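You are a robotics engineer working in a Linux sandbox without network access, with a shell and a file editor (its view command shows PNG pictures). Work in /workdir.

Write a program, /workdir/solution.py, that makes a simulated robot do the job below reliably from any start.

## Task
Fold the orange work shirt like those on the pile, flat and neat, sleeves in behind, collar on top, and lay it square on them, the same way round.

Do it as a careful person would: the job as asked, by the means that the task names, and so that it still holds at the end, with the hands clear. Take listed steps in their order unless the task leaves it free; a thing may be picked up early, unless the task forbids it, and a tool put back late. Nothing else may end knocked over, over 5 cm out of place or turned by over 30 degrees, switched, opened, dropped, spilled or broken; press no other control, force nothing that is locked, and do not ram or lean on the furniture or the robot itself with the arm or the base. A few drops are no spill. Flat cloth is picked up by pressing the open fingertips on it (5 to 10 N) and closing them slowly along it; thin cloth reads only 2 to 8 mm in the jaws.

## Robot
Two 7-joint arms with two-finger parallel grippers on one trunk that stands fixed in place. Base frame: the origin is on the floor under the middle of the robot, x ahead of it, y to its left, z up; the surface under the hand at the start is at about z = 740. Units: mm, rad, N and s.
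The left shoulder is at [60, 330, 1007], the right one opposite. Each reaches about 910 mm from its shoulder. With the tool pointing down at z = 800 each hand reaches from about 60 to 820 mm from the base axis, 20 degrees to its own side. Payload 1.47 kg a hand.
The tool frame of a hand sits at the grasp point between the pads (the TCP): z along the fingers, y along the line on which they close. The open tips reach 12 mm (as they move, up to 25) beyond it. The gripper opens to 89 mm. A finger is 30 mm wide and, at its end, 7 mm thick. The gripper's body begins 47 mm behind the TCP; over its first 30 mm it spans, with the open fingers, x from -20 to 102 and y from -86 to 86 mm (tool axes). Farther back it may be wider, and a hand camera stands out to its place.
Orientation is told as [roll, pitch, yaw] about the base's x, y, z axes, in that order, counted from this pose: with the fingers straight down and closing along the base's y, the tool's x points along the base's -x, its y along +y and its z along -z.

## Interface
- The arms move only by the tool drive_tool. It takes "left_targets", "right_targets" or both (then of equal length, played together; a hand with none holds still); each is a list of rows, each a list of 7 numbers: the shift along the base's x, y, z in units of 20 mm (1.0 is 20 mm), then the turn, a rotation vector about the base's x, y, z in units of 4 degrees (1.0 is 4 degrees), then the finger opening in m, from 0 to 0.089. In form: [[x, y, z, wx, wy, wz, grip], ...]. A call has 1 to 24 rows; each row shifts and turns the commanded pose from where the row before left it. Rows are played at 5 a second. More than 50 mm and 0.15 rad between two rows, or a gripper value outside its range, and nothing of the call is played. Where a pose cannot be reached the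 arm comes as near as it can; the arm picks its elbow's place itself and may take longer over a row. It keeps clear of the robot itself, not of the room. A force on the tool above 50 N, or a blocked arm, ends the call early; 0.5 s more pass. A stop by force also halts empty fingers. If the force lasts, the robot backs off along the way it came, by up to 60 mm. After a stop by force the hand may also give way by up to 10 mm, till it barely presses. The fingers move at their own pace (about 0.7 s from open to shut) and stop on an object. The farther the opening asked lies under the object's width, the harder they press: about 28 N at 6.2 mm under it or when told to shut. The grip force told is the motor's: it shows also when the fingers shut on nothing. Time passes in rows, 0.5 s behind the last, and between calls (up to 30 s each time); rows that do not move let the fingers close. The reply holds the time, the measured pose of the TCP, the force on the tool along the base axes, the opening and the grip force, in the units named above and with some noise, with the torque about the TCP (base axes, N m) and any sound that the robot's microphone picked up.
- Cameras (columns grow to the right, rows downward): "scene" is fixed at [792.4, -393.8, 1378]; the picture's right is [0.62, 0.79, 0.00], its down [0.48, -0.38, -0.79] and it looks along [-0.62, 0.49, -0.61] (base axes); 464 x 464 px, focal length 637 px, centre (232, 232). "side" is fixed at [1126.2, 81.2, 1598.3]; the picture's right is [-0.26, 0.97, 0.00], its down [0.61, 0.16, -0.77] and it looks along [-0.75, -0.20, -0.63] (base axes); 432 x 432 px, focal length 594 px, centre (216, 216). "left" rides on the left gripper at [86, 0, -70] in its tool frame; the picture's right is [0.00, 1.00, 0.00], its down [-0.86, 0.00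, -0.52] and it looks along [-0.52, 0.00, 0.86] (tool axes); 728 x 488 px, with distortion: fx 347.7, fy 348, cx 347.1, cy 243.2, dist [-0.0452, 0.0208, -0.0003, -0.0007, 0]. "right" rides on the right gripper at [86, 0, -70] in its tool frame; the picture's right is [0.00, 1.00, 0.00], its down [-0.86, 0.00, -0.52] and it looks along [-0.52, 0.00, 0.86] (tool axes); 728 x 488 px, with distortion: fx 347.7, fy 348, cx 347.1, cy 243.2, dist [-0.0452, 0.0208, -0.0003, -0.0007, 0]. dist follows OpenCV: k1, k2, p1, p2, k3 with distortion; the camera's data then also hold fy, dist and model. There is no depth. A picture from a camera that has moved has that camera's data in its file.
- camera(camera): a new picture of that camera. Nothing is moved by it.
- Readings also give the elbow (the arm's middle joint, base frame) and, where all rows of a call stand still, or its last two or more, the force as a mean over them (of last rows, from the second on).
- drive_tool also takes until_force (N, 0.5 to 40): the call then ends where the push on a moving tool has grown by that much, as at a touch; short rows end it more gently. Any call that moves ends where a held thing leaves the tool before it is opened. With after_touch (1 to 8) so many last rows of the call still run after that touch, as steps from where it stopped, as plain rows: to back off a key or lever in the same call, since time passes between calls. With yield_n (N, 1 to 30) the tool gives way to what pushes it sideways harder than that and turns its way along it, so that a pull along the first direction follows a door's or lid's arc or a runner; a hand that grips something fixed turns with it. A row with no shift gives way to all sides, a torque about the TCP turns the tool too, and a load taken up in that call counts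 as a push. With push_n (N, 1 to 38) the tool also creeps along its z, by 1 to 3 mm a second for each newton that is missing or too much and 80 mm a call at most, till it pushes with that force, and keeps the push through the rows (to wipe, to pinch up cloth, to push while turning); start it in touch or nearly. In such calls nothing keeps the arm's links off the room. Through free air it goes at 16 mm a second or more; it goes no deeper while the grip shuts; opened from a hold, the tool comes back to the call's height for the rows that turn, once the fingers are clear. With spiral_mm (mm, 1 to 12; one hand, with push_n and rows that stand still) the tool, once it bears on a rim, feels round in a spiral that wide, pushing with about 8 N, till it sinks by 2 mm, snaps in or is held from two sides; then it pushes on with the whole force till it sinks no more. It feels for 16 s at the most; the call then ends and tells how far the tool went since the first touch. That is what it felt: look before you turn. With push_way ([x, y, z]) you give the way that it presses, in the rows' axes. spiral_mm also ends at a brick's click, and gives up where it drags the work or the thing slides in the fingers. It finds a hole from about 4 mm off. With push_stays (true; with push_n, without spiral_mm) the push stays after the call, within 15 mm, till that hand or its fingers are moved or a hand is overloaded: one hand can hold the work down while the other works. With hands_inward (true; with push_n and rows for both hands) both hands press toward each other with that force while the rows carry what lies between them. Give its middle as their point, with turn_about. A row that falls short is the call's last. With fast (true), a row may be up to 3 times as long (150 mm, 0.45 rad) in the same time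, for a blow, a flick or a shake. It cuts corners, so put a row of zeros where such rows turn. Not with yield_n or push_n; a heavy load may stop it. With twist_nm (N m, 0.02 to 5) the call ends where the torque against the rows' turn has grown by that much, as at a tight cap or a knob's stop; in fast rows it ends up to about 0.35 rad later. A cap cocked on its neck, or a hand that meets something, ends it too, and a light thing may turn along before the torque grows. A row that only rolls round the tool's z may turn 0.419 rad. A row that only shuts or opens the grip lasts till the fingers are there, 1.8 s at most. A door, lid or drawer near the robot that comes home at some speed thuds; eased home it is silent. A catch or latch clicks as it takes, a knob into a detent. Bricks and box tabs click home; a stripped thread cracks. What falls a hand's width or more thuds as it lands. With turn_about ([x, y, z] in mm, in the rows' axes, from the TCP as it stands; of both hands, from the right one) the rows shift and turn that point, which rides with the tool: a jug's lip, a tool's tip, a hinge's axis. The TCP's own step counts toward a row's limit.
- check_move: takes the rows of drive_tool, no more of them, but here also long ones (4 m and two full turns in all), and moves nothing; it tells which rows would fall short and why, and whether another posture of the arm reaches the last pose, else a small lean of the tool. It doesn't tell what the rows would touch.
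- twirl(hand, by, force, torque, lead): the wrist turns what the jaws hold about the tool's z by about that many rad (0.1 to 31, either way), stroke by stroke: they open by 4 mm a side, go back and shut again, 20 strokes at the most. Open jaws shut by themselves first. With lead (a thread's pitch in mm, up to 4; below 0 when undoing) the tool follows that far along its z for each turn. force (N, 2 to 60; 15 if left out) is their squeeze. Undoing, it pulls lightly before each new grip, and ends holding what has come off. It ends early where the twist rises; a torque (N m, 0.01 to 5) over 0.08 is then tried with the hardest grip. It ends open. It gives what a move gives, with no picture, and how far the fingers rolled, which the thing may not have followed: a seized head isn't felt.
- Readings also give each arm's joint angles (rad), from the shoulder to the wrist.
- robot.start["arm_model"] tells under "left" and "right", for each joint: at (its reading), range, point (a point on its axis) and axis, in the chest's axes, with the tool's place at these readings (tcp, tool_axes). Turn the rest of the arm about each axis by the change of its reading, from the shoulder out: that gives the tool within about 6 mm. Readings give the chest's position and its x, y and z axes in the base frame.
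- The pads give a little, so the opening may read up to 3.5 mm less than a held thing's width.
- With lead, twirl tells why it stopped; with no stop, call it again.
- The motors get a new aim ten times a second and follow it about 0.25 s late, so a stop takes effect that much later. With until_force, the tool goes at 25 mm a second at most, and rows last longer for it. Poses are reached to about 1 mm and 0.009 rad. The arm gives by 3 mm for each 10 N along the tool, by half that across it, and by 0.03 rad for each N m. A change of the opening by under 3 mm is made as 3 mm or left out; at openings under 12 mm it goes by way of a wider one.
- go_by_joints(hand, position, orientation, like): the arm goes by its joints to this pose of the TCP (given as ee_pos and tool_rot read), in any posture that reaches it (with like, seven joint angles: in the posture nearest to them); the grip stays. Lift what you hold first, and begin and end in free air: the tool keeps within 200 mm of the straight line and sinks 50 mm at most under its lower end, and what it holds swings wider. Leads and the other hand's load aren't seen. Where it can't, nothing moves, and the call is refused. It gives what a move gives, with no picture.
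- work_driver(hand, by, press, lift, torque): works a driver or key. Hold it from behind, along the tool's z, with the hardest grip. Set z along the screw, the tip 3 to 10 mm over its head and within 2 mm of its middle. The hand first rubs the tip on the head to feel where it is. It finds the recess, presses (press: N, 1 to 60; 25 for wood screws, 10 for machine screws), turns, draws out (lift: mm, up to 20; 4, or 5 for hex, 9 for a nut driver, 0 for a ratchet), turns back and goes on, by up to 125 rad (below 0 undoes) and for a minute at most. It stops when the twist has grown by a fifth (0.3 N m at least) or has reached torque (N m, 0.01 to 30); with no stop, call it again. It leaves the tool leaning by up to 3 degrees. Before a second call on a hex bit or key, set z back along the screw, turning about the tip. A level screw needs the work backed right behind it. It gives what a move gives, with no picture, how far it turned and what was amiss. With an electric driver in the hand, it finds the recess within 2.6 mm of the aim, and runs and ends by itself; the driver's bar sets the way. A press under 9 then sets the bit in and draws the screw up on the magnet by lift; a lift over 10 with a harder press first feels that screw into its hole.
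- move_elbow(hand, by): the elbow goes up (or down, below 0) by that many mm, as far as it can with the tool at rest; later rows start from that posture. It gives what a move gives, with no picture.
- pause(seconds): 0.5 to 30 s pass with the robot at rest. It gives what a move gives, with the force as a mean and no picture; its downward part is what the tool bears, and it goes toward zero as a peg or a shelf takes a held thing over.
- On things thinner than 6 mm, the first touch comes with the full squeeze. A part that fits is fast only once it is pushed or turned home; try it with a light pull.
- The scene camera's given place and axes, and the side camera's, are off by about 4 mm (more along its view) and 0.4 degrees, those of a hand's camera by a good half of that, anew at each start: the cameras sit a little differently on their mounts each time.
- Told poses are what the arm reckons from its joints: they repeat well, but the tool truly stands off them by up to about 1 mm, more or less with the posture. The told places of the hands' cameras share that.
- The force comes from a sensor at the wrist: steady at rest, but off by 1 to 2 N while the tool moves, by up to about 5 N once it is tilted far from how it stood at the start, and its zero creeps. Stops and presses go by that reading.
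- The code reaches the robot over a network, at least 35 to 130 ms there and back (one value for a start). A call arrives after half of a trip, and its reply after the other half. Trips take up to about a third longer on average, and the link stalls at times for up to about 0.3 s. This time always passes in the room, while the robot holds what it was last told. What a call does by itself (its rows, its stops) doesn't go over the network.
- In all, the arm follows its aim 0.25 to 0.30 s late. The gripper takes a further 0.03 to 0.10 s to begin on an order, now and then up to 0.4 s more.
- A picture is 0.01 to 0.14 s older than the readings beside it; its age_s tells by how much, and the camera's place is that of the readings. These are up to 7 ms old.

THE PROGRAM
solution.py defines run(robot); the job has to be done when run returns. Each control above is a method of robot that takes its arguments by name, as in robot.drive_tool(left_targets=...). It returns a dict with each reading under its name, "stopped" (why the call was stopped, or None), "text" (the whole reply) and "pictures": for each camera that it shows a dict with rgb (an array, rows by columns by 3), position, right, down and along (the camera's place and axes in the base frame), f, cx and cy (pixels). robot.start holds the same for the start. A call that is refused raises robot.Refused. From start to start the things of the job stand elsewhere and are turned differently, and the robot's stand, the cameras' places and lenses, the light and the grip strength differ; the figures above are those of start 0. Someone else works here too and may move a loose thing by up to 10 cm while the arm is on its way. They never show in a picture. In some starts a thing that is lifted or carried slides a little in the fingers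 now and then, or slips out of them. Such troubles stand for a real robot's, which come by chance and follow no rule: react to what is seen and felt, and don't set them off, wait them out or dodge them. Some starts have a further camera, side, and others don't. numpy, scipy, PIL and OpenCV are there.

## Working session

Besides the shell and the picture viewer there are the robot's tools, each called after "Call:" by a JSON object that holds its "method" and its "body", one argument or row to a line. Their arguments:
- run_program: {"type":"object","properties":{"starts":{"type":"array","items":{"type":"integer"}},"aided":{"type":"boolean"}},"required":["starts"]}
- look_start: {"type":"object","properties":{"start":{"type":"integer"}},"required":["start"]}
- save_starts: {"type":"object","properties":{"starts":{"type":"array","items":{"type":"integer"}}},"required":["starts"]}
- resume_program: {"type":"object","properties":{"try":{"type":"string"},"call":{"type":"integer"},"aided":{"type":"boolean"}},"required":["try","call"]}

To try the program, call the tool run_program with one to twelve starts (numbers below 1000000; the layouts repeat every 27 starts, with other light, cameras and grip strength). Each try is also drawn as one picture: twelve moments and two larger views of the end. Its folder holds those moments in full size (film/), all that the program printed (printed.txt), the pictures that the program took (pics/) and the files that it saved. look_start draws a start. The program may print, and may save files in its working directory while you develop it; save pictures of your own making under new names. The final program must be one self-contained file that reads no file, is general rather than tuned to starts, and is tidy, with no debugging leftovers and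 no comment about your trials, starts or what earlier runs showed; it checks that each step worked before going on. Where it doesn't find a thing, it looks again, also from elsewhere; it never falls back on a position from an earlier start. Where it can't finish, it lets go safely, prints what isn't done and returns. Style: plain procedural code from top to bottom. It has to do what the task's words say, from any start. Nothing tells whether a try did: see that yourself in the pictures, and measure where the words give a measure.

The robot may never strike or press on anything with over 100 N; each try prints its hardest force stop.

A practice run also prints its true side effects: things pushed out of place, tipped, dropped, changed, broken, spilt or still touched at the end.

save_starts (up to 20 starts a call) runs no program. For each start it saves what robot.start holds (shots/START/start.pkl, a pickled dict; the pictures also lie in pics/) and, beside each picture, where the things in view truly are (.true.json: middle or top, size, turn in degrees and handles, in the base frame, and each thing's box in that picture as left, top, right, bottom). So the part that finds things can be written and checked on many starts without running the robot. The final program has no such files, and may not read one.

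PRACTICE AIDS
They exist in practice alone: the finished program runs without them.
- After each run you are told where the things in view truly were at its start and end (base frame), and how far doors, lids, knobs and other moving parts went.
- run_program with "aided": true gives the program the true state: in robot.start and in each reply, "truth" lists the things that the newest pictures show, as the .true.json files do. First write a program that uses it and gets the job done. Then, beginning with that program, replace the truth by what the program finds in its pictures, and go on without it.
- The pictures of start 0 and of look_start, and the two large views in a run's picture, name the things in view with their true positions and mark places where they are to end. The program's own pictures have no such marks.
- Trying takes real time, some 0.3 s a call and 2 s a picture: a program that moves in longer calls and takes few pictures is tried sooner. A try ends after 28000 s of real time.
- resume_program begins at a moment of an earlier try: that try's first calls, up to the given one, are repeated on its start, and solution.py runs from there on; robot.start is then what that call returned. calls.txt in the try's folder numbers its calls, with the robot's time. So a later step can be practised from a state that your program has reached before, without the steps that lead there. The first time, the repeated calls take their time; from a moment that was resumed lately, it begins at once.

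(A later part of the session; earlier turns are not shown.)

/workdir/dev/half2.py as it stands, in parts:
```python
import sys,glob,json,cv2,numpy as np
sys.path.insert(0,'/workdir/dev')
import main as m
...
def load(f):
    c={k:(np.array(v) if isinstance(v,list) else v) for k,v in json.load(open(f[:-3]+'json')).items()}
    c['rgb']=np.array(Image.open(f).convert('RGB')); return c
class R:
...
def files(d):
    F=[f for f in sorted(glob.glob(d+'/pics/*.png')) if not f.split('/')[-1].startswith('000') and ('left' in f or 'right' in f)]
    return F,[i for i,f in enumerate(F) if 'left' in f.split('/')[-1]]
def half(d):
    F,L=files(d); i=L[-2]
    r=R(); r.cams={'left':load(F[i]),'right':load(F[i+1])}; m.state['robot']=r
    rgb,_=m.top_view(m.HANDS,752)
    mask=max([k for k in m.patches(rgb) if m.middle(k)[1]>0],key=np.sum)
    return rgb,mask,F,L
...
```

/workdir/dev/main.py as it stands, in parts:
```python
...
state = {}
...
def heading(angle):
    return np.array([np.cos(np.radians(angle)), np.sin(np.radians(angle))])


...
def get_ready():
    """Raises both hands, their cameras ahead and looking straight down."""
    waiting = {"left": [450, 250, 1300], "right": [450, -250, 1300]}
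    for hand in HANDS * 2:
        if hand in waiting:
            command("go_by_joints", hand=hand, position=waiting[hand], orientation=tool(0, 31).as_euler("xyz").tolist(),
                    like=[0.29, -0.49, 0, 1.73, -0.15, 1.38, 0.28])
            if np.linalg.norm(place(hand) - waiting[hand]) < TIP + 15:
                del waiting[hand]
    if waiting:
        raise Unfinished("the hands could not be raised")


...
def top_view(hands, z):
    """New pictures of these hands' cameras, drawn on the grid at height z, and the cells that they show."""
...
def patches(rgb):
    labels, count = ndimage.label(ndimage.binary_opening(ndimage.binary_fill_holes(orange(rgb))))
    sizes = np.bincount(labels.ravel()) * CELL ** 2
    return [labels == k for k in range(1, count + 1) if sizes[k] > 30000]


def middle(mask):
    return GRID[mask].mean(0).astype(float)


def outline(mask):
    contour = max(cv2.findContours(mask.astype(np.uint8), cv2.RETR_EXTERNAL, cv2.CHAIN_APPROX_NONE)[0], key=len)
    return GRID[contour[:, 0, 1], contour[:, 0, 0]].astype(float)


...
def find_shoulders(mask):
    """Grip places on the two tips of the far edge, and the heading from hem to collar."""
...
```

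Call:
{"method": "run_program", "body": {
  "starts": [27001,27003,27005,27008,27010,27012,27014,27017,27019,27021,27023,27025]
}}

```text
start 27001: the program ran to its end; ended at 163 s after 88 calls; force stops 0; side effects: none; picture: runs/054_start27001/film.png
truly, at the start (base frame, mm): orange work shirt middle [405.0, -105.0, 759.0], its own corners (two of the hem, then the upper outer ends) [[355.0, 140.0, 742.0], [298.0, -304.0, 745.0], [470.0, -293.0, 741.0], [448.0, 90.0, 741.0]], the middle of its top edge [509.0, -139.0, 742.0], 37% lying open; folded orange work shirt middle [546.0, -624.0, 789.0], turned -75.0 degrees; folded orange work shirt middle [552.0, -620.0, 769.0], turned -73.0 degrees; folded orange work shirt middle [549.0, -624.0, 749.0], turned -76.0 degrees
truly, at the end (base frame, mm): orange work shirt middle [533.0, -629.0, 810.0], its own corners (two of the hem, then the upper outer ends) [[646.0, -576.0, 800.0], [660.0, -640.0, 803.0], [574.0, -558.0, 800.0], [597.0, -659.0, 806.0]], the middle of its top edge [716.0, -576.0, 800.0], 30% lying open; folded orange work shirt middle [549.0, -625.0, 789.0], turned -73.0 degrees

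start 27003: the program ran to its end; ended at 163 s after 85 calls; force stops 0; side effects: none; picture: runs/054_start27003/film.png
truly, at the start (base frame, mm): orange work shirt middle [433.0, 113.0, 759.0], its own corners (two of the hem, then the upper outer ends) [[395.0, 360.0, 742.0], [317.0, -80.0, 745.0], [489.0, -78.0, 741.0], [485.0, 306.0, 741.0]], the middle of its top edge [535.0, 74.0, 742.0], 37% lying open; folded orange work shirt middle [519.0, -437.0, 789.0], turned -78.0 degrees; folded orange work shirt middle [527.0, -429.0, 769.0], turned -77.0 degrees; folded orange work shirt middle [523.0, -433.0, 749.0], turned -80.0 degrees
truly, at the end (base frame, mm): orange work shirt middle [515.0, -440.0, 810.0], its own corners (two of the hem, then the upper outer ends) [[634.0, -389.0, 804.0], [639.0, -449.0, 804.0], [565.0, -360.0, 800.0], [576.0, -472.0, 808.0]], the middle of its top edge [698.0, -407.0, 800.0], 29% lying open; folded orange work shirt middle [525.0, -438.0, 789.0], turned -78.0 degrees

start 27005: the program ran to its end; ended at 157 s after 84 calls; force stops 0; side effects: none; picture: runs/054_start27005/film.png
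truly, at the start (base frame, mm): orange work shirt middle [461.0, 65.0, 759.0], its own corners (two of the hem, then the upper outer ends) [[477.0, 315.0, 742.0], [307.0, -99.0, 745.0], [476.0, -133.0, 741.0], [554.0, 243.0, 741.0]], the middle of its top edge [553.0, 6.0, 742.0], 37% lying open; folded orange work shirt middle [504.0, -442.0, 789.0], turned -72.0 degrees; folded orange work shirt middle [510.0, -440.0, 769.0], turned -71.0 degrees; folded orange work shirt middle [507.0, -444.0, 749.0], turned -74.0 degrees
truly, at the end (base frame, mm): orange work shirt middle [517.0, -443.0, 810.0], its own corners (two of the hem, then the upper outer ends) [[616.0, -383.0, 800.0], [651.0, -434.0, 805.0], [563.0, -355.0, 800.0], [582.0, -470.0, 808.0]], the middle of its top edge [691.0, -373.0, 799.0], 29% lying open; folded orange work shirt middle [517.0, -440.0, 789.0], turned -69.0 degrees

start 27008: the program ran to its end; ended at 157 s after 82 calls; force stops 0; side effects: none; picture: runs/054_start27008/film.png
truly, at the start (base frame, mm): orange work shirt middle [544.0, 87.0, 759.0], its own corners (two of the hem, then the upper outer ends) [[520.0, 336.0, 742.0], [418.0, -99.0, 745.0], [590.0, -106.0, 741.0], [607.0, 277.0, 741.0]], the middle of its top edge [644.0, 43.0, 742.0], 37% lying open; folded orange work shirt middle [570.0, -438.0, 789.0], turned -101.0 degrees; folded orange work shirt middle [582.0, -439.0, 769.0], turned -100.0 degrees; folded orange work shirt middle [575.0, -441.0, 749.0], turned -103.0 degrees
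truly, at the end (base frame, mm): orange work shirt middle [552.0, -441.0, 810.0], its own corners (two of the hem, then the upper outer ends) [[670.0, -457.0, 800.0], [669.0, -526.0, 804.0], [625.0, -400.0, 800.0], [602.0, -503.0, 810.0]], the middle of its top edge [735.0, -471.0, 801.0], 29% lying open; folded orange work shirt middle [567.0, -440.0, 789.0], turned -101.0 degrees

start 27010: the program ran to its end; ended at 153 s after 84 calls; force stops 0; side effects: none; picture: runs/054_start27010/film.png
truly, at the start (base frame, mm): orange work shirt middle [463.0, 65.0, 759.0], its own corners (two of the hem, then the upper outer ends) [[358.0, 292.0, 742.0], [404.0, -153.0, 745.0], [569.0, -104.0, 741.0], [460.0, 265.0, 741.0]], the middle of its top edge [572.0, 55.0, 742.0], 37% lying open; folded orange work shirt middle [604.0, -431.0, 789.0], turned -90.0 degrees; folded orange work shirt middle [615.0, -424.0, 769.0], turned -89.0 degrees; folded orange work shirt middle [611.0, -433.0, 749.0], turned -92.0 degrees
truly, at the end (base frame, mm): orange work shirt middle [586.0, -437.0, 810.0], its own corners (two of the hem, then the upper outer ends) [[715.0, -416.0, 804.0], [700.0, -481.0, 804.0], [649.0, -379.0, 800.0], [640.0, -478.0, 810.0]], the middle of its top edge [765.0, -434.0, 803.0], 28% lying open; folded orange work shirt middle [601.0, -436.0, 789.0], turned -90.0 degrees

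start 27012: the program ran to its end; ended at 160 s after 85 calls; force stops 0; side effects: none; picture: runs/054_start27012/film.png
truly, at the start (base frame, mm): orange work shirt middle [579.0, 85.0, 759.0], its own corners (two of the hem, then the upper outer ends) [[560.0, 335.0, 742.0], [448.0, -98.0, 745.0], [620.0, -110.0, 741.0], [646.0, 274.0, 741.0]], the middle of its top edge [677.0, 38.0, 742.0], 37% lying open; folded orange work shirt middle [601.0, -459.0, 789.0], turned -89.0 degrees; folded orange work shirt middle [611.0, -450.0, 769.0], turned -88.0 degrees; folded orange work shirt middle [608.0, -459.0, 749.0], turned -91.0 degrees
truly, at the end (base frame, mm): orange work shirt middle [591.0, -465.0, 810.0], its own corners (two of the hem, then the upper outer ends) [[728.0, -416.0, 800.0], [711.0, -477.0, 804.0], [671.0, -390.0, 800.0], [642.0, -501.0, 819.0]], the middle of its top edge [777.0, -458.0, 801.0], 29% lying open; folded orange work shirt middle [599.0, -462.0, 789.0], turned -89.0 degrees

start 27014: the program ran to its end; ended at 157 s after 88 calls; force stops 0; side effects: none; picture: runs/054_start27014/film.png
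truly, at the start (base frame, mm): orange work shirt middle [451.0, -83.0, 759.0], its own corners (two of the hem, then the upper outer ends) [[332.0, 137.0, 742.0], [407.0, -304.0, 745.0], [568.0, -244.0, 741.0], [436.0, 116.0, 741.0]], the middle of its top edge [561.0, -86.0, 742.0], 37% lying open; folded orange work shirt middle [454.0, -578.0, 789.0], turned -99.0 degrees; folded orange work shirt middle [466.0, -581.0, 769.0], turned -98.0 degrees
truly, at the end (base frame, mm): orange work shirt middle [453.0, -578.0, 810.0], its own corners (two of the hem, then the upper outer ends) [[579.0, -577.0, 800.0], [586.0, -639.0, 801.0], [529.0, -526.0, 800.0], [492.0, -605.0, 810.0]], the middle of its top edge [636.0, -600.0, 800.0], 29% lying open; folded orange work shirt middle [455.0, -580.0, 789.0], turned -98.0 degrees

start 27017: the program ran to its end; ended at 70 s after 40 calls; force stops 0; side effects: none; picture: runs/054_start27017/film.png
truly, at the start (base frame, mm): orange work shirt middle [488.0, 48.0, 759.0], its own corners (two of the hem, then the upper outer ends) [[419.0, 288.0, 742.0], [396.0, -158.0, 745.0], [567.0, -135.0, 741.0], [516.0, 246.0, 741.0]], the middle of its top edge [594.0, 22.0, 742.0], 37% lying open
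truly, at the end (base frame, mm): orange work shirt middle [563.0, 160.0, 748.0], its own corners (two of the hem, then the upper outer ends) [[797.0, 22.0, 741.0], [345.0, 0.0, 754.0], [267.0, 200.0, 741.0], [750.0, 148.0, 745.0]], the middle of its top edge [534.0, 7.0, 747.0], 47% lying open
Not done: folding the shirt neatly onto the pile (the shirt is not well halved: its collar does not lie flat)

start 27019: the program ran to its end; ended at 161 s after 86 calls; force stops 0; side effects: none; picture: runs/054_start27019/film.png
truly, at the start (base frame, mm): orange work shirt middle [386.0, -1.0, 759.0], its own corners (two of the hem, then the upper outer ends) [[270.0, 221.0, 742.0], [339.0, -221.0, 745.0], [501.0, -163.0, 741.0], [373.0, 199.0, 741.0]], the middle of its top edge [496.0, -5.0, 742.0], 37% lying open; folded orange work shirt middle [530.0, -524.0, 789.0], turned -99.0 degrees; folded orange work shirt middle [542.0, -527.0, 769.0], turned -98.0 degrees; folded orange work shirt middle [535.0, -529.0, 749.0], turned -101.0 degrees
truly, at the end (base frame, mm): orange work shirt middle [516.0, -533.0, 810.0], its own corners (two of the hem, then the upper outer ends) [[642.0, -537.0, 800.0], [636.0, -592.0, 802.0], [590.0, -483.0, 800.0], [552.0, -577.0, 815.0]], the middle of its top edge [704.0, -558.0, 800.0], 29% lying open; folded orange work shirt middle [533.0, -530.0, 789.0], turned -99.0 degrees

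start 27021: the program ran to its end; ended at 161 s after 87 calls; force stops 0; side effects: none; picture: runs/054_start27021/film.png
truly, at the start (base frame, mm): orange work shirt middle [452.0, 15.0, 759.0], its own corners (two of the hem, then the upper outer ends) [[318.0, 226.0, 742.0], [423.0, -208.0, 745.0], [580.0, -137.0, 741.0], [423.0, 213.0, 741.0]], the middle of its top edge [561.0, 21.0, 742.0], 37% lying open; folded orange work shirt middle [537.0, -502.0, 789.0], turned -96.0 degrees; folded orange work shirt middle [549.0, -502.0, 769.0], turned -95.0 degrees; folded orange work shirt middle [543.0, -510.0, 749.0], turned -98.0 degrees
truly, at the end (base frame, mm): orange work shirt middle [524.0, -494.0, 810.0], its own corners (two of the hem, then the upper outer ends) [[645.0, -500.0, 801.0], [648.0, -563.0, 804.0], [593.0, -444.0, 800.0], [569.0, -539.0, 816.0]], the middle of its top edge [714.0, -515.0, 801.0], 29% lying open; folded orange work shirt middle [533.0, -500.0, 789.0], turned -97.0 degrees

start 27023: the program ran to its end; ended at 160 s after 91 calls; force stops 0; side effects: none; picture: runs/054_start27023/film.png
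truly, at the start (base frame, mm): orange work shirt middle [508.0, -93.0, 759.0], its own corners (two of the hem, then the upper outer ends) [[370.0, 116.0, 742.0], [483.0, -316.0, 745.0], [639.0, -243.0, 741.0], [475.0, 105.0, 741.0]], the middle of its top edge [617.0, -85.0, 742.0], 37% lying open
truly, at the end (base frame, mm): orange work shirt middle [624.0, -601.0, 810.0], its own corners (two of the hem, then the upper outer ends) [[752.0, -604.0, 800.0], [742.0, -671.0, 803.0], [688.0, -551.0, 800.0], [674.0, -655.0, 807.0]], the middle of its top edge [810.0, -624.0, 800.0], 29% lying open; folded orange work shirt middle [643.0, -603.0, 789.0], turned -97.0 degrees

start 27025: the program ran to its end; ended at 159 s after 88 calls; force stops 0; side effects: none; picture: runs/054_start27025/film.png
truly, at the start (base frame, mm): orange work shirt middle [510.0, -37.0, 759.0], its own corners (two of the hem, then the upper outer ends) [[500.0, 213.0, 742.0], [372.0, -216.0, 745.0], [543.0, -233.0, 741.0], [584.0, 148.0, 741.0]], the middle of its top edge [607.0, -88.0, 742.0], 37% lying open; folded orange work shirt middle [429.0, -570.0, 789.0], turned -94.0 degrees; folded orange work shirt middle [441.0, -567.0, 769.0], turned -93.0 degrees; folded orange work shirt middle [435.0, -576.0, 749.0], turned -96.0 degrees
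truly, at the end (base frame, mm): orange work shirt middle [421.0, -565.0, 810.0], its own corners (two of the hem, then the upper outer ends) [[566.0, -527.0, 809.0], [543.0, -588.0, 804.0], [502.0, -490.0, 800.0], [464.0, -592.0, 813.0]], the middle of its top edge [604.0, -584.0, 800.0], 29% lying open; folded orange work shirt middle [429.0, -571.0, 789.0], turned -94.0 degrees
```

```bash
cd /workdir && python3 dev/fin2.py runs/054_* ; ls runs/054_start27017/pics runs/054_start27017/film; cat runs/054_start27017/calls.txt | cut -c1-200
```

```text
054_start27001   pile [354. 283.] shirt [380. 291.] end [380. 290.] beyond[near,right,far,left] [13.  7. 14.  8.] collar off -6 
054_start27003   pile [352. 280.] shirt [372. 281.] end [372. 282.] beyond[near,right,far,left] [ 6.  0. 16.  4.] collar off -8 
054_start27005   pile [357. 284.] shirt [365. 284.] end [367. 286.] beyond[near,right,far,left] [-6. -0. 14.  1.] collar off -3 
054_start27008   pile [354. 282.] shirt [374. 290.] end [376. 289.] beyond[near,right,far,left] [ 7.  6. 14.  1.] collar off -0 
054_start27010   pile [356. 282.] shirt [383. 285.] end [386. 285.] beyond[near,right,far,left] [16.  6. 12.  2.] collar off -6 
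054_start27012   pile [353. 280.] shirt [372. 280.] end [374. 282.] beyond[near,right,far,left] [ 5.  2. 14.  0.] collar off 1 
054_start27014   pile [355. 282.] shirt [366. 285.] end [367. 285.] beyond[near,right,far,left] [-5.  1. 16.  2.] collar off -1 
runs/054_start27017 ?? IndexError('list index out of range') Not done: folding the shirt neatly onto the pile (the shirt is not well halved: its collar does not lie flat)

054_start27019   pile [353. 280.] shirt [373. 285.] end [373. 285.] beyond[near,right,far,left] [ 8.  7. 13. -2.] collar off 1 
054_start27021   pile [357. 286.] shirt [375. 292.] end [375. 292.] beyond[near,right,far,left] [ 0.  4. 18.  6.] collar off -1 
054_start27023   pile [349. 276.] shirt [374. 286.] end [378. 286.] beyond[near,right,far,left] [13.  6. 13.  7.] collar off -0 
054_start27025   pile [354. 282.] shirt [369. 279.] end [366. 279.] beyond[near,right,far,left] [ 2. -5. 14.  7.] collar off -9 
runs/054_start27017/film:
00_0s.png
01_8s.png
02_16s.png
03_22s.png
04_28s.png
05_35s.png
06_41s.png
07_47s.png
08_54s.png
09_60s.png
10_69s.png
11_70s.png

runs/054_start27017/pics:
000_left.json
000_left.png
000_right.json
000_right.png
000_scene.json
000_scene.png
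000_side.json
000_side.png
005_left.json
005_left.png
006_right.json
006_right.png
008_right.json
008_right.png
010_left.json
010_left.png
011_right.json
011_right.png
014_left.json
014_left.png
015_right.json
015_right.png
042_left.json
042_left.png
043_right.json
043_right.png
045_left.json
045_left.png
046_right.json
046_right.png
1 4.1 s go_by_joints
2 7.9 s go_by_joints
3 9.1 s drive_tool
4 9.1 s camera
5 9.3 s camera
6 10.9 s drive_tool
7 10.9 s camera
8 12.6 s drive_tool
9 12.7 s camera
10 12.8 s camera
11 16.4 s drive_tool
12 16.4 s camera
13 16.6 s camera
14 18.8 s drive_tool
15 22.0 s drive_tool
16 27.8 s drive_tool
17 28.9 s drive_tool
18 32.7 s drive_tool
19 35.4 s drive_tool
20 37.0 s move_elbow
21 38.7 s drive_tool
22 39.7 s drive_tool
23 40.6 s drive_tool
24 43.8 s drive_tool
25 46.9 s drive_tool
26 49.4 s drive_tool
27 50.4 s drive_tool
28 51.4 s drive_tool
29 54.0 s drive_tool
30 55.8 s drive_tool
31 58.9 s drive_tool
32 59.8 s drive_tool
33 59.9 s camera
34 60.0 s camera
35 62.0 s drive_tool
36 62.1 s camera
37 62.2 s camera
38 64.6 s drive_tool
39 68.7 s go_by_joints
40 70.3 s go_by_joints
```

View /workdir/runs/054_start27017/film.png

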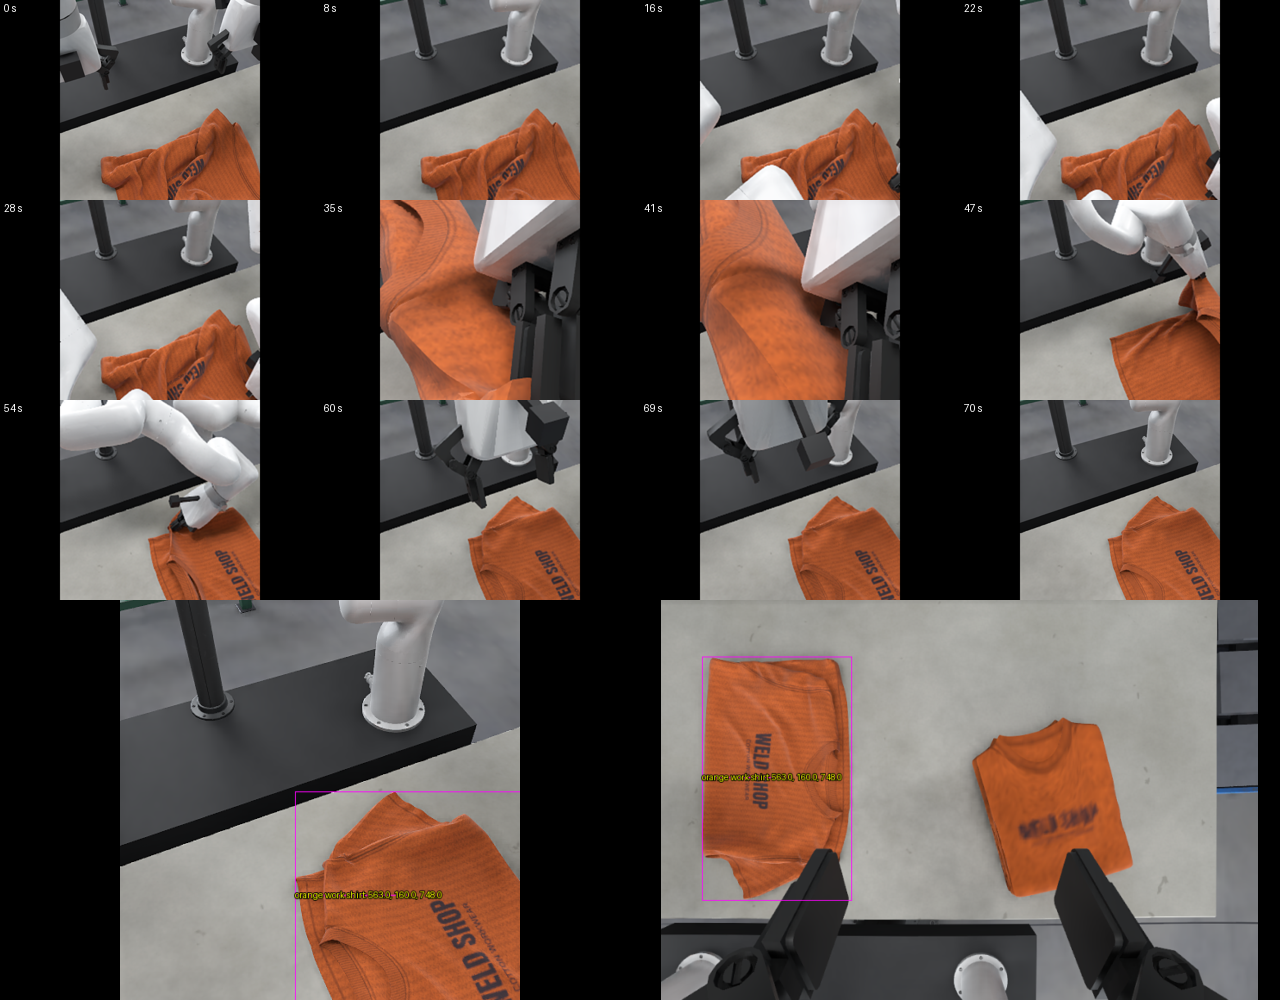

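```bash
cd /workdir && python3 - <<'E'
import cv2,numpy as np
d='runs/054_start27017/'
P=lambda n:cv2.imread(d+'pics/'+n+'.png')
rows=[np.hstack([P('010_left'),P('011_right')]),np.hstack([P('014_left'),P('015_right')]),np.hstack([P('042_left'),P('043_right')])]
cv2.imwrite('/tmp/a.png',np.vstack(rows))
F=[cv2.imread(d+'film/'+n) for n in ('04_28s.png','05_35s.png','06_41s.png','07_47s.png','08_54s.png','09_60s.png')]
print([f.shape for f in F])
cv2.imwrite('/tmp/b.png',np.vstack([np.hstack(F[:3]),np.hstack(F[3:])]))
E
cat runs/053_start891233/calls.txt | head -40 | tr '\n' ';'
```

```text
[(400, 640, 3), (400, 640, 3), (400, 640, 3), (400, 640, 3), (400, 640, 3), (400, 640, 3)]
1 4.1 s go_by_joints;2 7.9 s go_by_joints;3 9.0 s drive_tool;4 9.1 s camera;5 9.2 s camera;6 10.8 s drive_tool;7 10.9 s camera;8 13.3 s drive_tool;9 13.4 s camera;10 13.5 s camera;11 17.1 s drive_tool;12 17.2 s camera;13 17.3 s camera;14 19.5 s drive_tool;15 22.9 s drive_tool;16 28.6 s drive_tool;17 29.9 s drive_tool;18 32.9 s drive_tool;19 35.8 s drive_tool;20 37.3 s move_elbow;21 38.3 s drive_tool;22 39.2 s drive_tool;23 43.0 s drive_tool;24 46.7 s drive_tool;25 49.2 s drive_tool;26 50.2 s drive_tool;27 51.2 s drive_tool;28 53.5 s drive_tool;29 55.2 s drive_tool;30 59.0 s drive_tool;31 60.7 s drive_tool;32 60.7 s camera;33 60.8 s camera;34 64.7 s drive_tool;35 64.8 s camera;36 68.2 s drive_tool;37 68.2 s camera;38 70.1 s drive_tool;39 74.7 s drive_tool;40 76.2 s drive_tool;
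```

View /tmp/a.png

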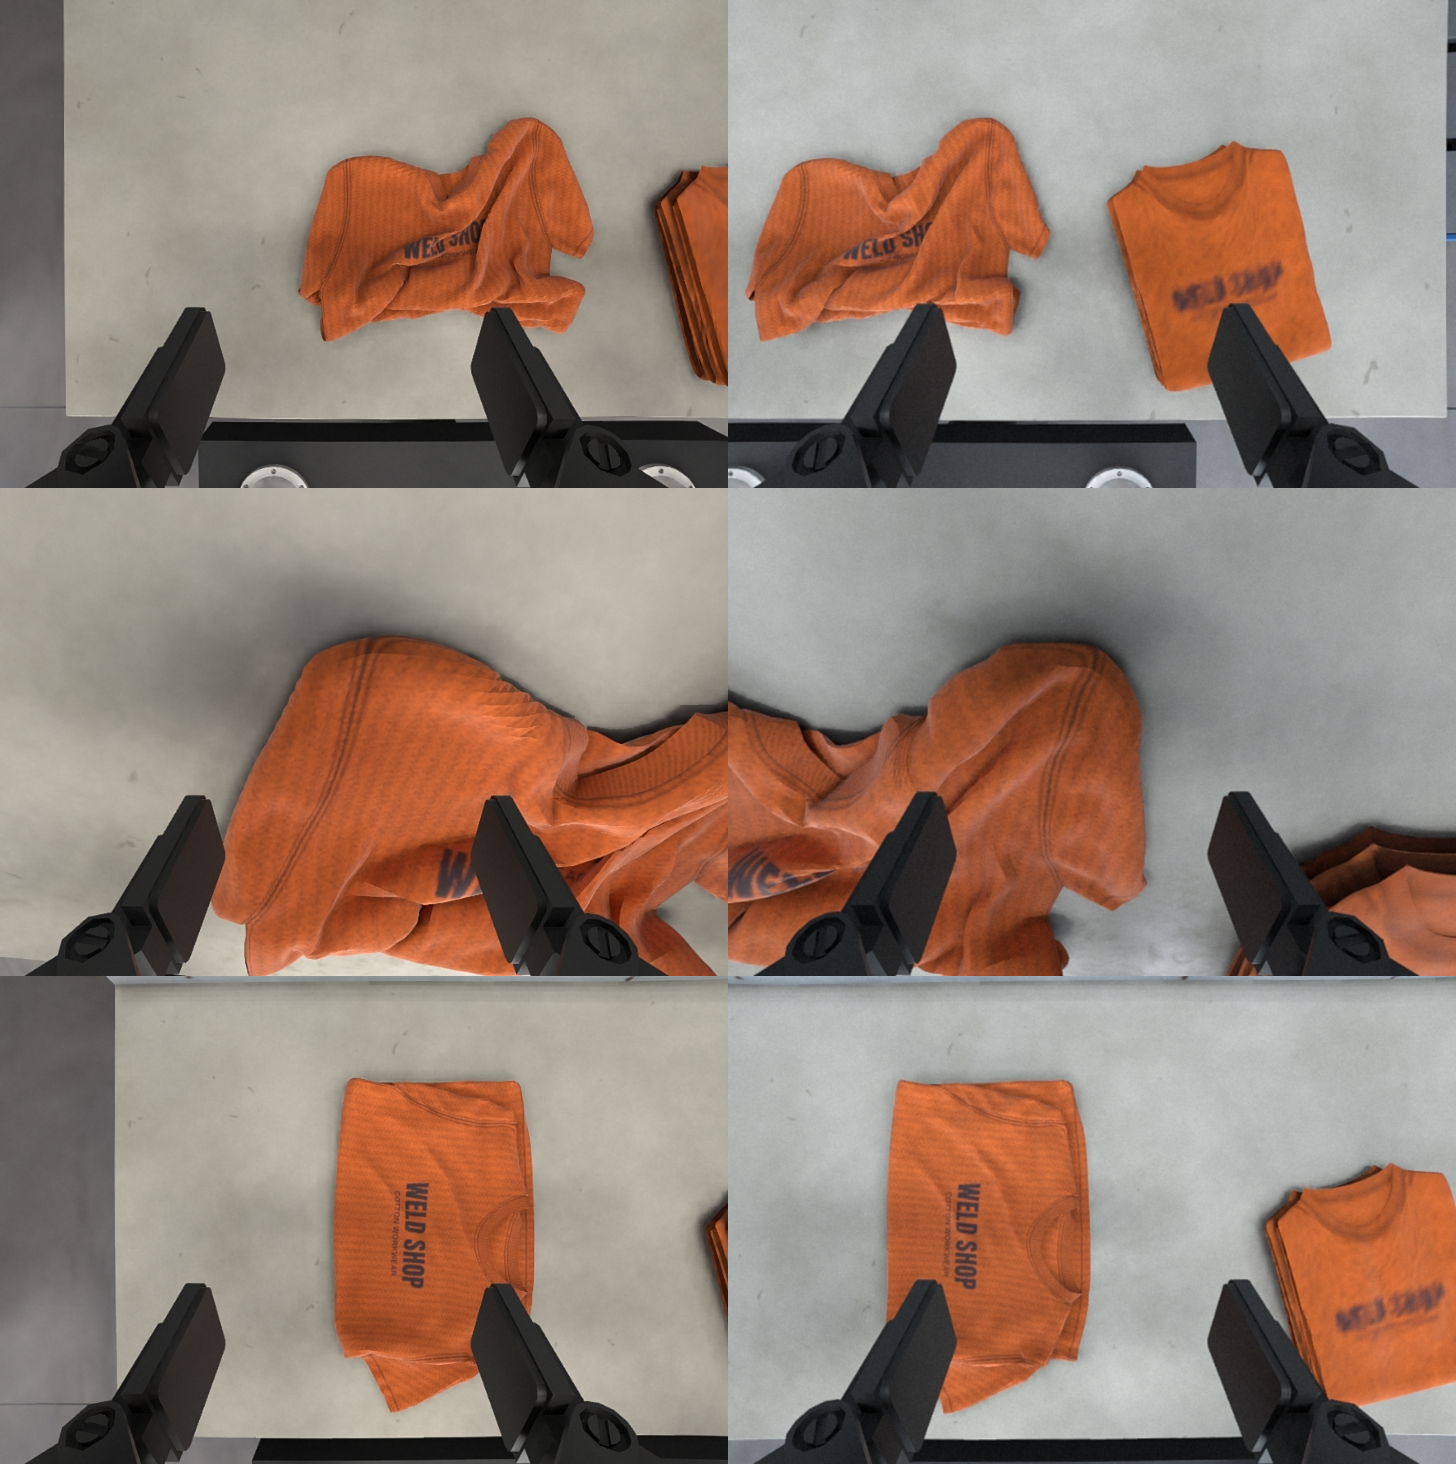

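View /tmp/b.png

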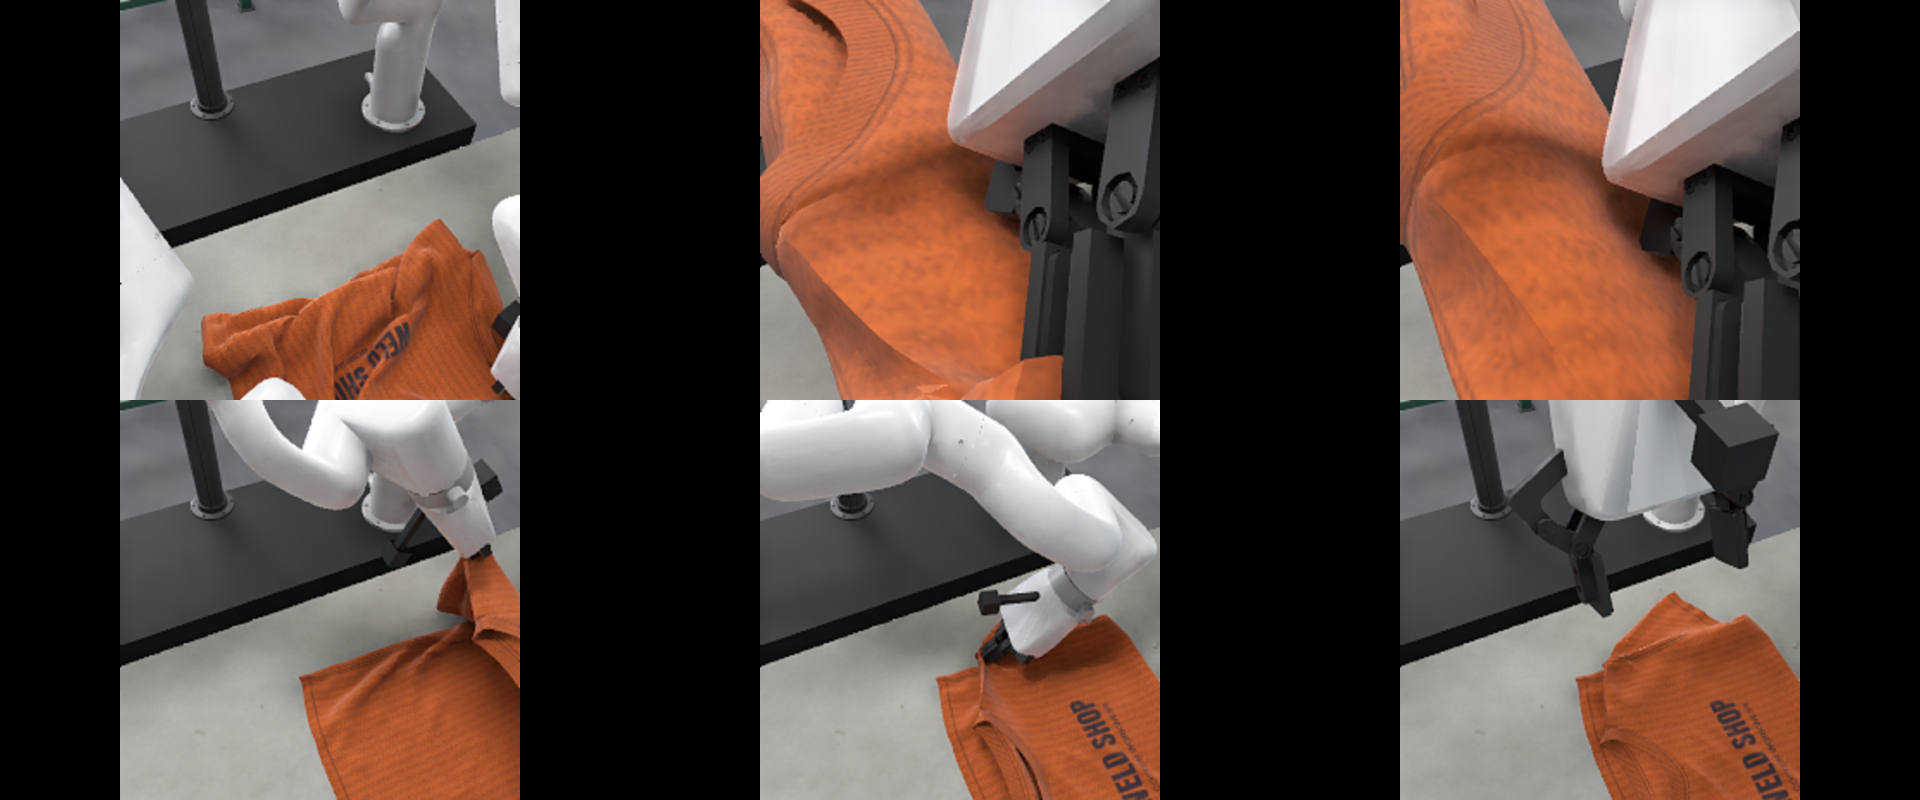

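```bash
cd /workdir && python3 - <<'E'
import sys; sys.path.insert(0,'/workdir/dev')
from half2 import *
ims=[]
for d,ii in (('runs/054_start27017',-2),('runs/053_start891233',-2),('runs/046_start125',-2),('runs/051_start2015',-2)):
    F,L=files(d)
    r=R(); r.cams={'left':load(F[L[1]]),'right':load(F[L[1]+1])}; m.state['robot']=r
    rgb,_=m.top_view(m.HANDS,745)
    mask=sorted(m.patches(rgb),key=lambda k:-m.middle(k)[1])[0]
    sp,yaw=m.find_shoulders(mask)
    nearest=m.outline(mask)[:,0].min()
    far=np.clip((nearest-300)/95,0,1)
    crease,facing=np.array([533+54*far,326]),-90-6*far
    r=R(); r.cams={'right':load(F[L[0]+2])}; m.state['robot']=r
    rgb3,_=m.top_view(['right'],791); pm=min(m.patches(rgb3),key=lambda k:np.linalg.norm(m.middle(k)-r.cams['right']['position'][:2]))
    e=m.outline(pm); t=(cv2.minAreaRect(e.astype(np.float32))[2]+45)%90-45; pl=np.ptp(e@m.heading(t))
    rgb,hm,_,_=half(d)
    e=m.outline(hm); loc=(e-crease)@np.array([m.heading(facing),m.heading(facing+90)]).T
    print(d,{h:v.round() for h,v in sp.items()},round(yaw),'pile',round(pl),round(t),'crease',[round(loc[np.abs(loc[:,1]-v)<8,0].min()) for v in (-170,0,170)],'right end',[round(loc[np.abs(loc[:,1]-v)<8,0].max()) for v in (-200,-74,0,74,200)])
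    ims.append(cv2.resize(rgb[100:430,250:510,::-1],None,fx=1.6,fy=1.6,interpolation=cv2.INTER_CUBIC))
cv2.imwrite('/tmp/a.png',np.hstack(ims))
E
cat dev/main.py dev/wrap.py > solution.py
```

```text
runs/054_start27017 {'left': array([610., 210.]), 'right': array([ 687., -114.])} 13 pile 353 16 crease [23, 12, 14] right end [335, 352, 349, 345, 330]
runs/053_start891233 {'left': array([616., 209.]), 'right': array([ 690., -111.])} 13 pile 353 16 crease [-14, -12, -5] right end [288, 334, 317, 337, 301]
runs/046_start125 {'left': array([610., 211.]), 'right': array([ 691., -109.])} 14 pile 357 16 crease [-13, -18, -14] right end [275, 336, 322, 345, 290]
runs/051_start2015 {'left': array([614., 214.]), 'right': array([ 691., -112.])} 13 pile 357 16 crease [-16, -22, -18] right end [291, 338, 324, 341, 289]
```

View /tmp/a.png

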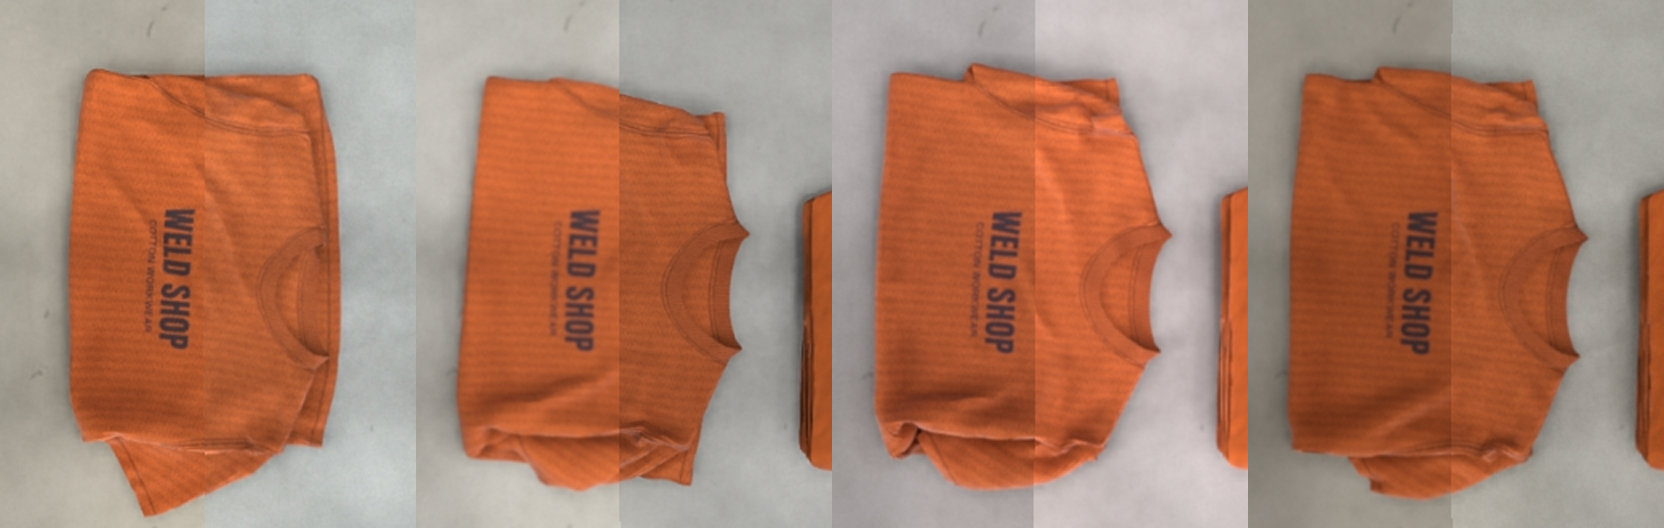

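Call:
{"method": "run_program", "body": {
  "starts": [27017,891233]
}}

```text
start 27017: the program ran to its end; ended at 159 s after 85 calls; force stops 0; side effects: none; picture: runs/055_start27017/film.png
truly, at the start (base frame, mm): orange work shirt middle [488.0, 48.0, 759.0], its own corners (two of the hem, then the upper outer ends) [[419.0, 288.0, 742.0], [396.0, -158.0, 745.0], [567.0, -135.0, 741.0], [516.0, 246.0, 741.0]], the middle of its top edge [594.0, 22.0, 742.0], 37% lying open
truly, at the end (base frame, mm): orange work shirt middle [479.0, -487.0, 809.0], its own corners (two of the hem, then the upper outer ends) [[612.0, -407.0, 801.0], [619.0, -457.0, 800.0], [530.0, -390.0, 800.0], [520.0, -510.0, 808.0]], the middle of its top edge [647.0, -432.0, 800.0], 28% lying open; folded orange work shirt middle [481.0, -484.0, 789.0], turned -73.0 degrees
   measure_half -> [{'left': [714, 289], 'right': [675, 33]}, 345.5, None]
   measure_half -> [{'left': [715, 289], 'right': [676, 33]}, 345.3, None]
   pile_shift -> [0, 0]
   measure_folded -> [[-6, 1, 14, -2], -0.7, [-6, 146]]

start 891233: the program ran to its end; ended at 151 s after 84 calls; force stops 0; side effects: none; picture: runs/055_start891233/film.png
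truly, at the start (base frame, mm): orange work shirt middle [488.0, 48.0, 759.0], its own corners (two of the hem, then the upper outer ends) [[419.0, 288.0, 742.0], [396.0, -158.0, 745.0], [567.0, -135.0, 741.0], [516.0, 246.0, 741.0]], the middle of its top edge [594.0, 22.0, 742.0], 37% lying open; folded orange work shirt middle [473.0, -483.0, 789.0], turned -75.0 degrees; folded orange work shirt middle [479.0, -478.0, 769.0], turned -74.0 degrees; folded orange work shirt middle [476.0, -482.0, 749.0], turned -77.0 degrees
truly, at the end (base frame, mm): orange work shirt middle [473.0, -484.0, 810.0], its own corners (two of the hem, then the upper outer ends) [[598.0, -416.0, 800.0], [607.0, -476.0, 801.0], [520.0, -398.0, 800.0], [530.0, -503.0, 809.0]], the middle of its top edge [651.0, -432.0, 800.0], 29% lying open; folded orange work shirt middle [480.0, -482.0, 789.0], turned -74.0 degrees
   measure_half -> [{'left': [713, 308], 'right': [684, 58]}, 352.3, None]
   measure_half -> [{'left': [713, 307], 'right': [684, 56]}, 351.5, None]
   pile_shift -> [0, 0]
   measure_folded -> [[-2, 1, 14, 4], -3.0, [-2, 145]]
```

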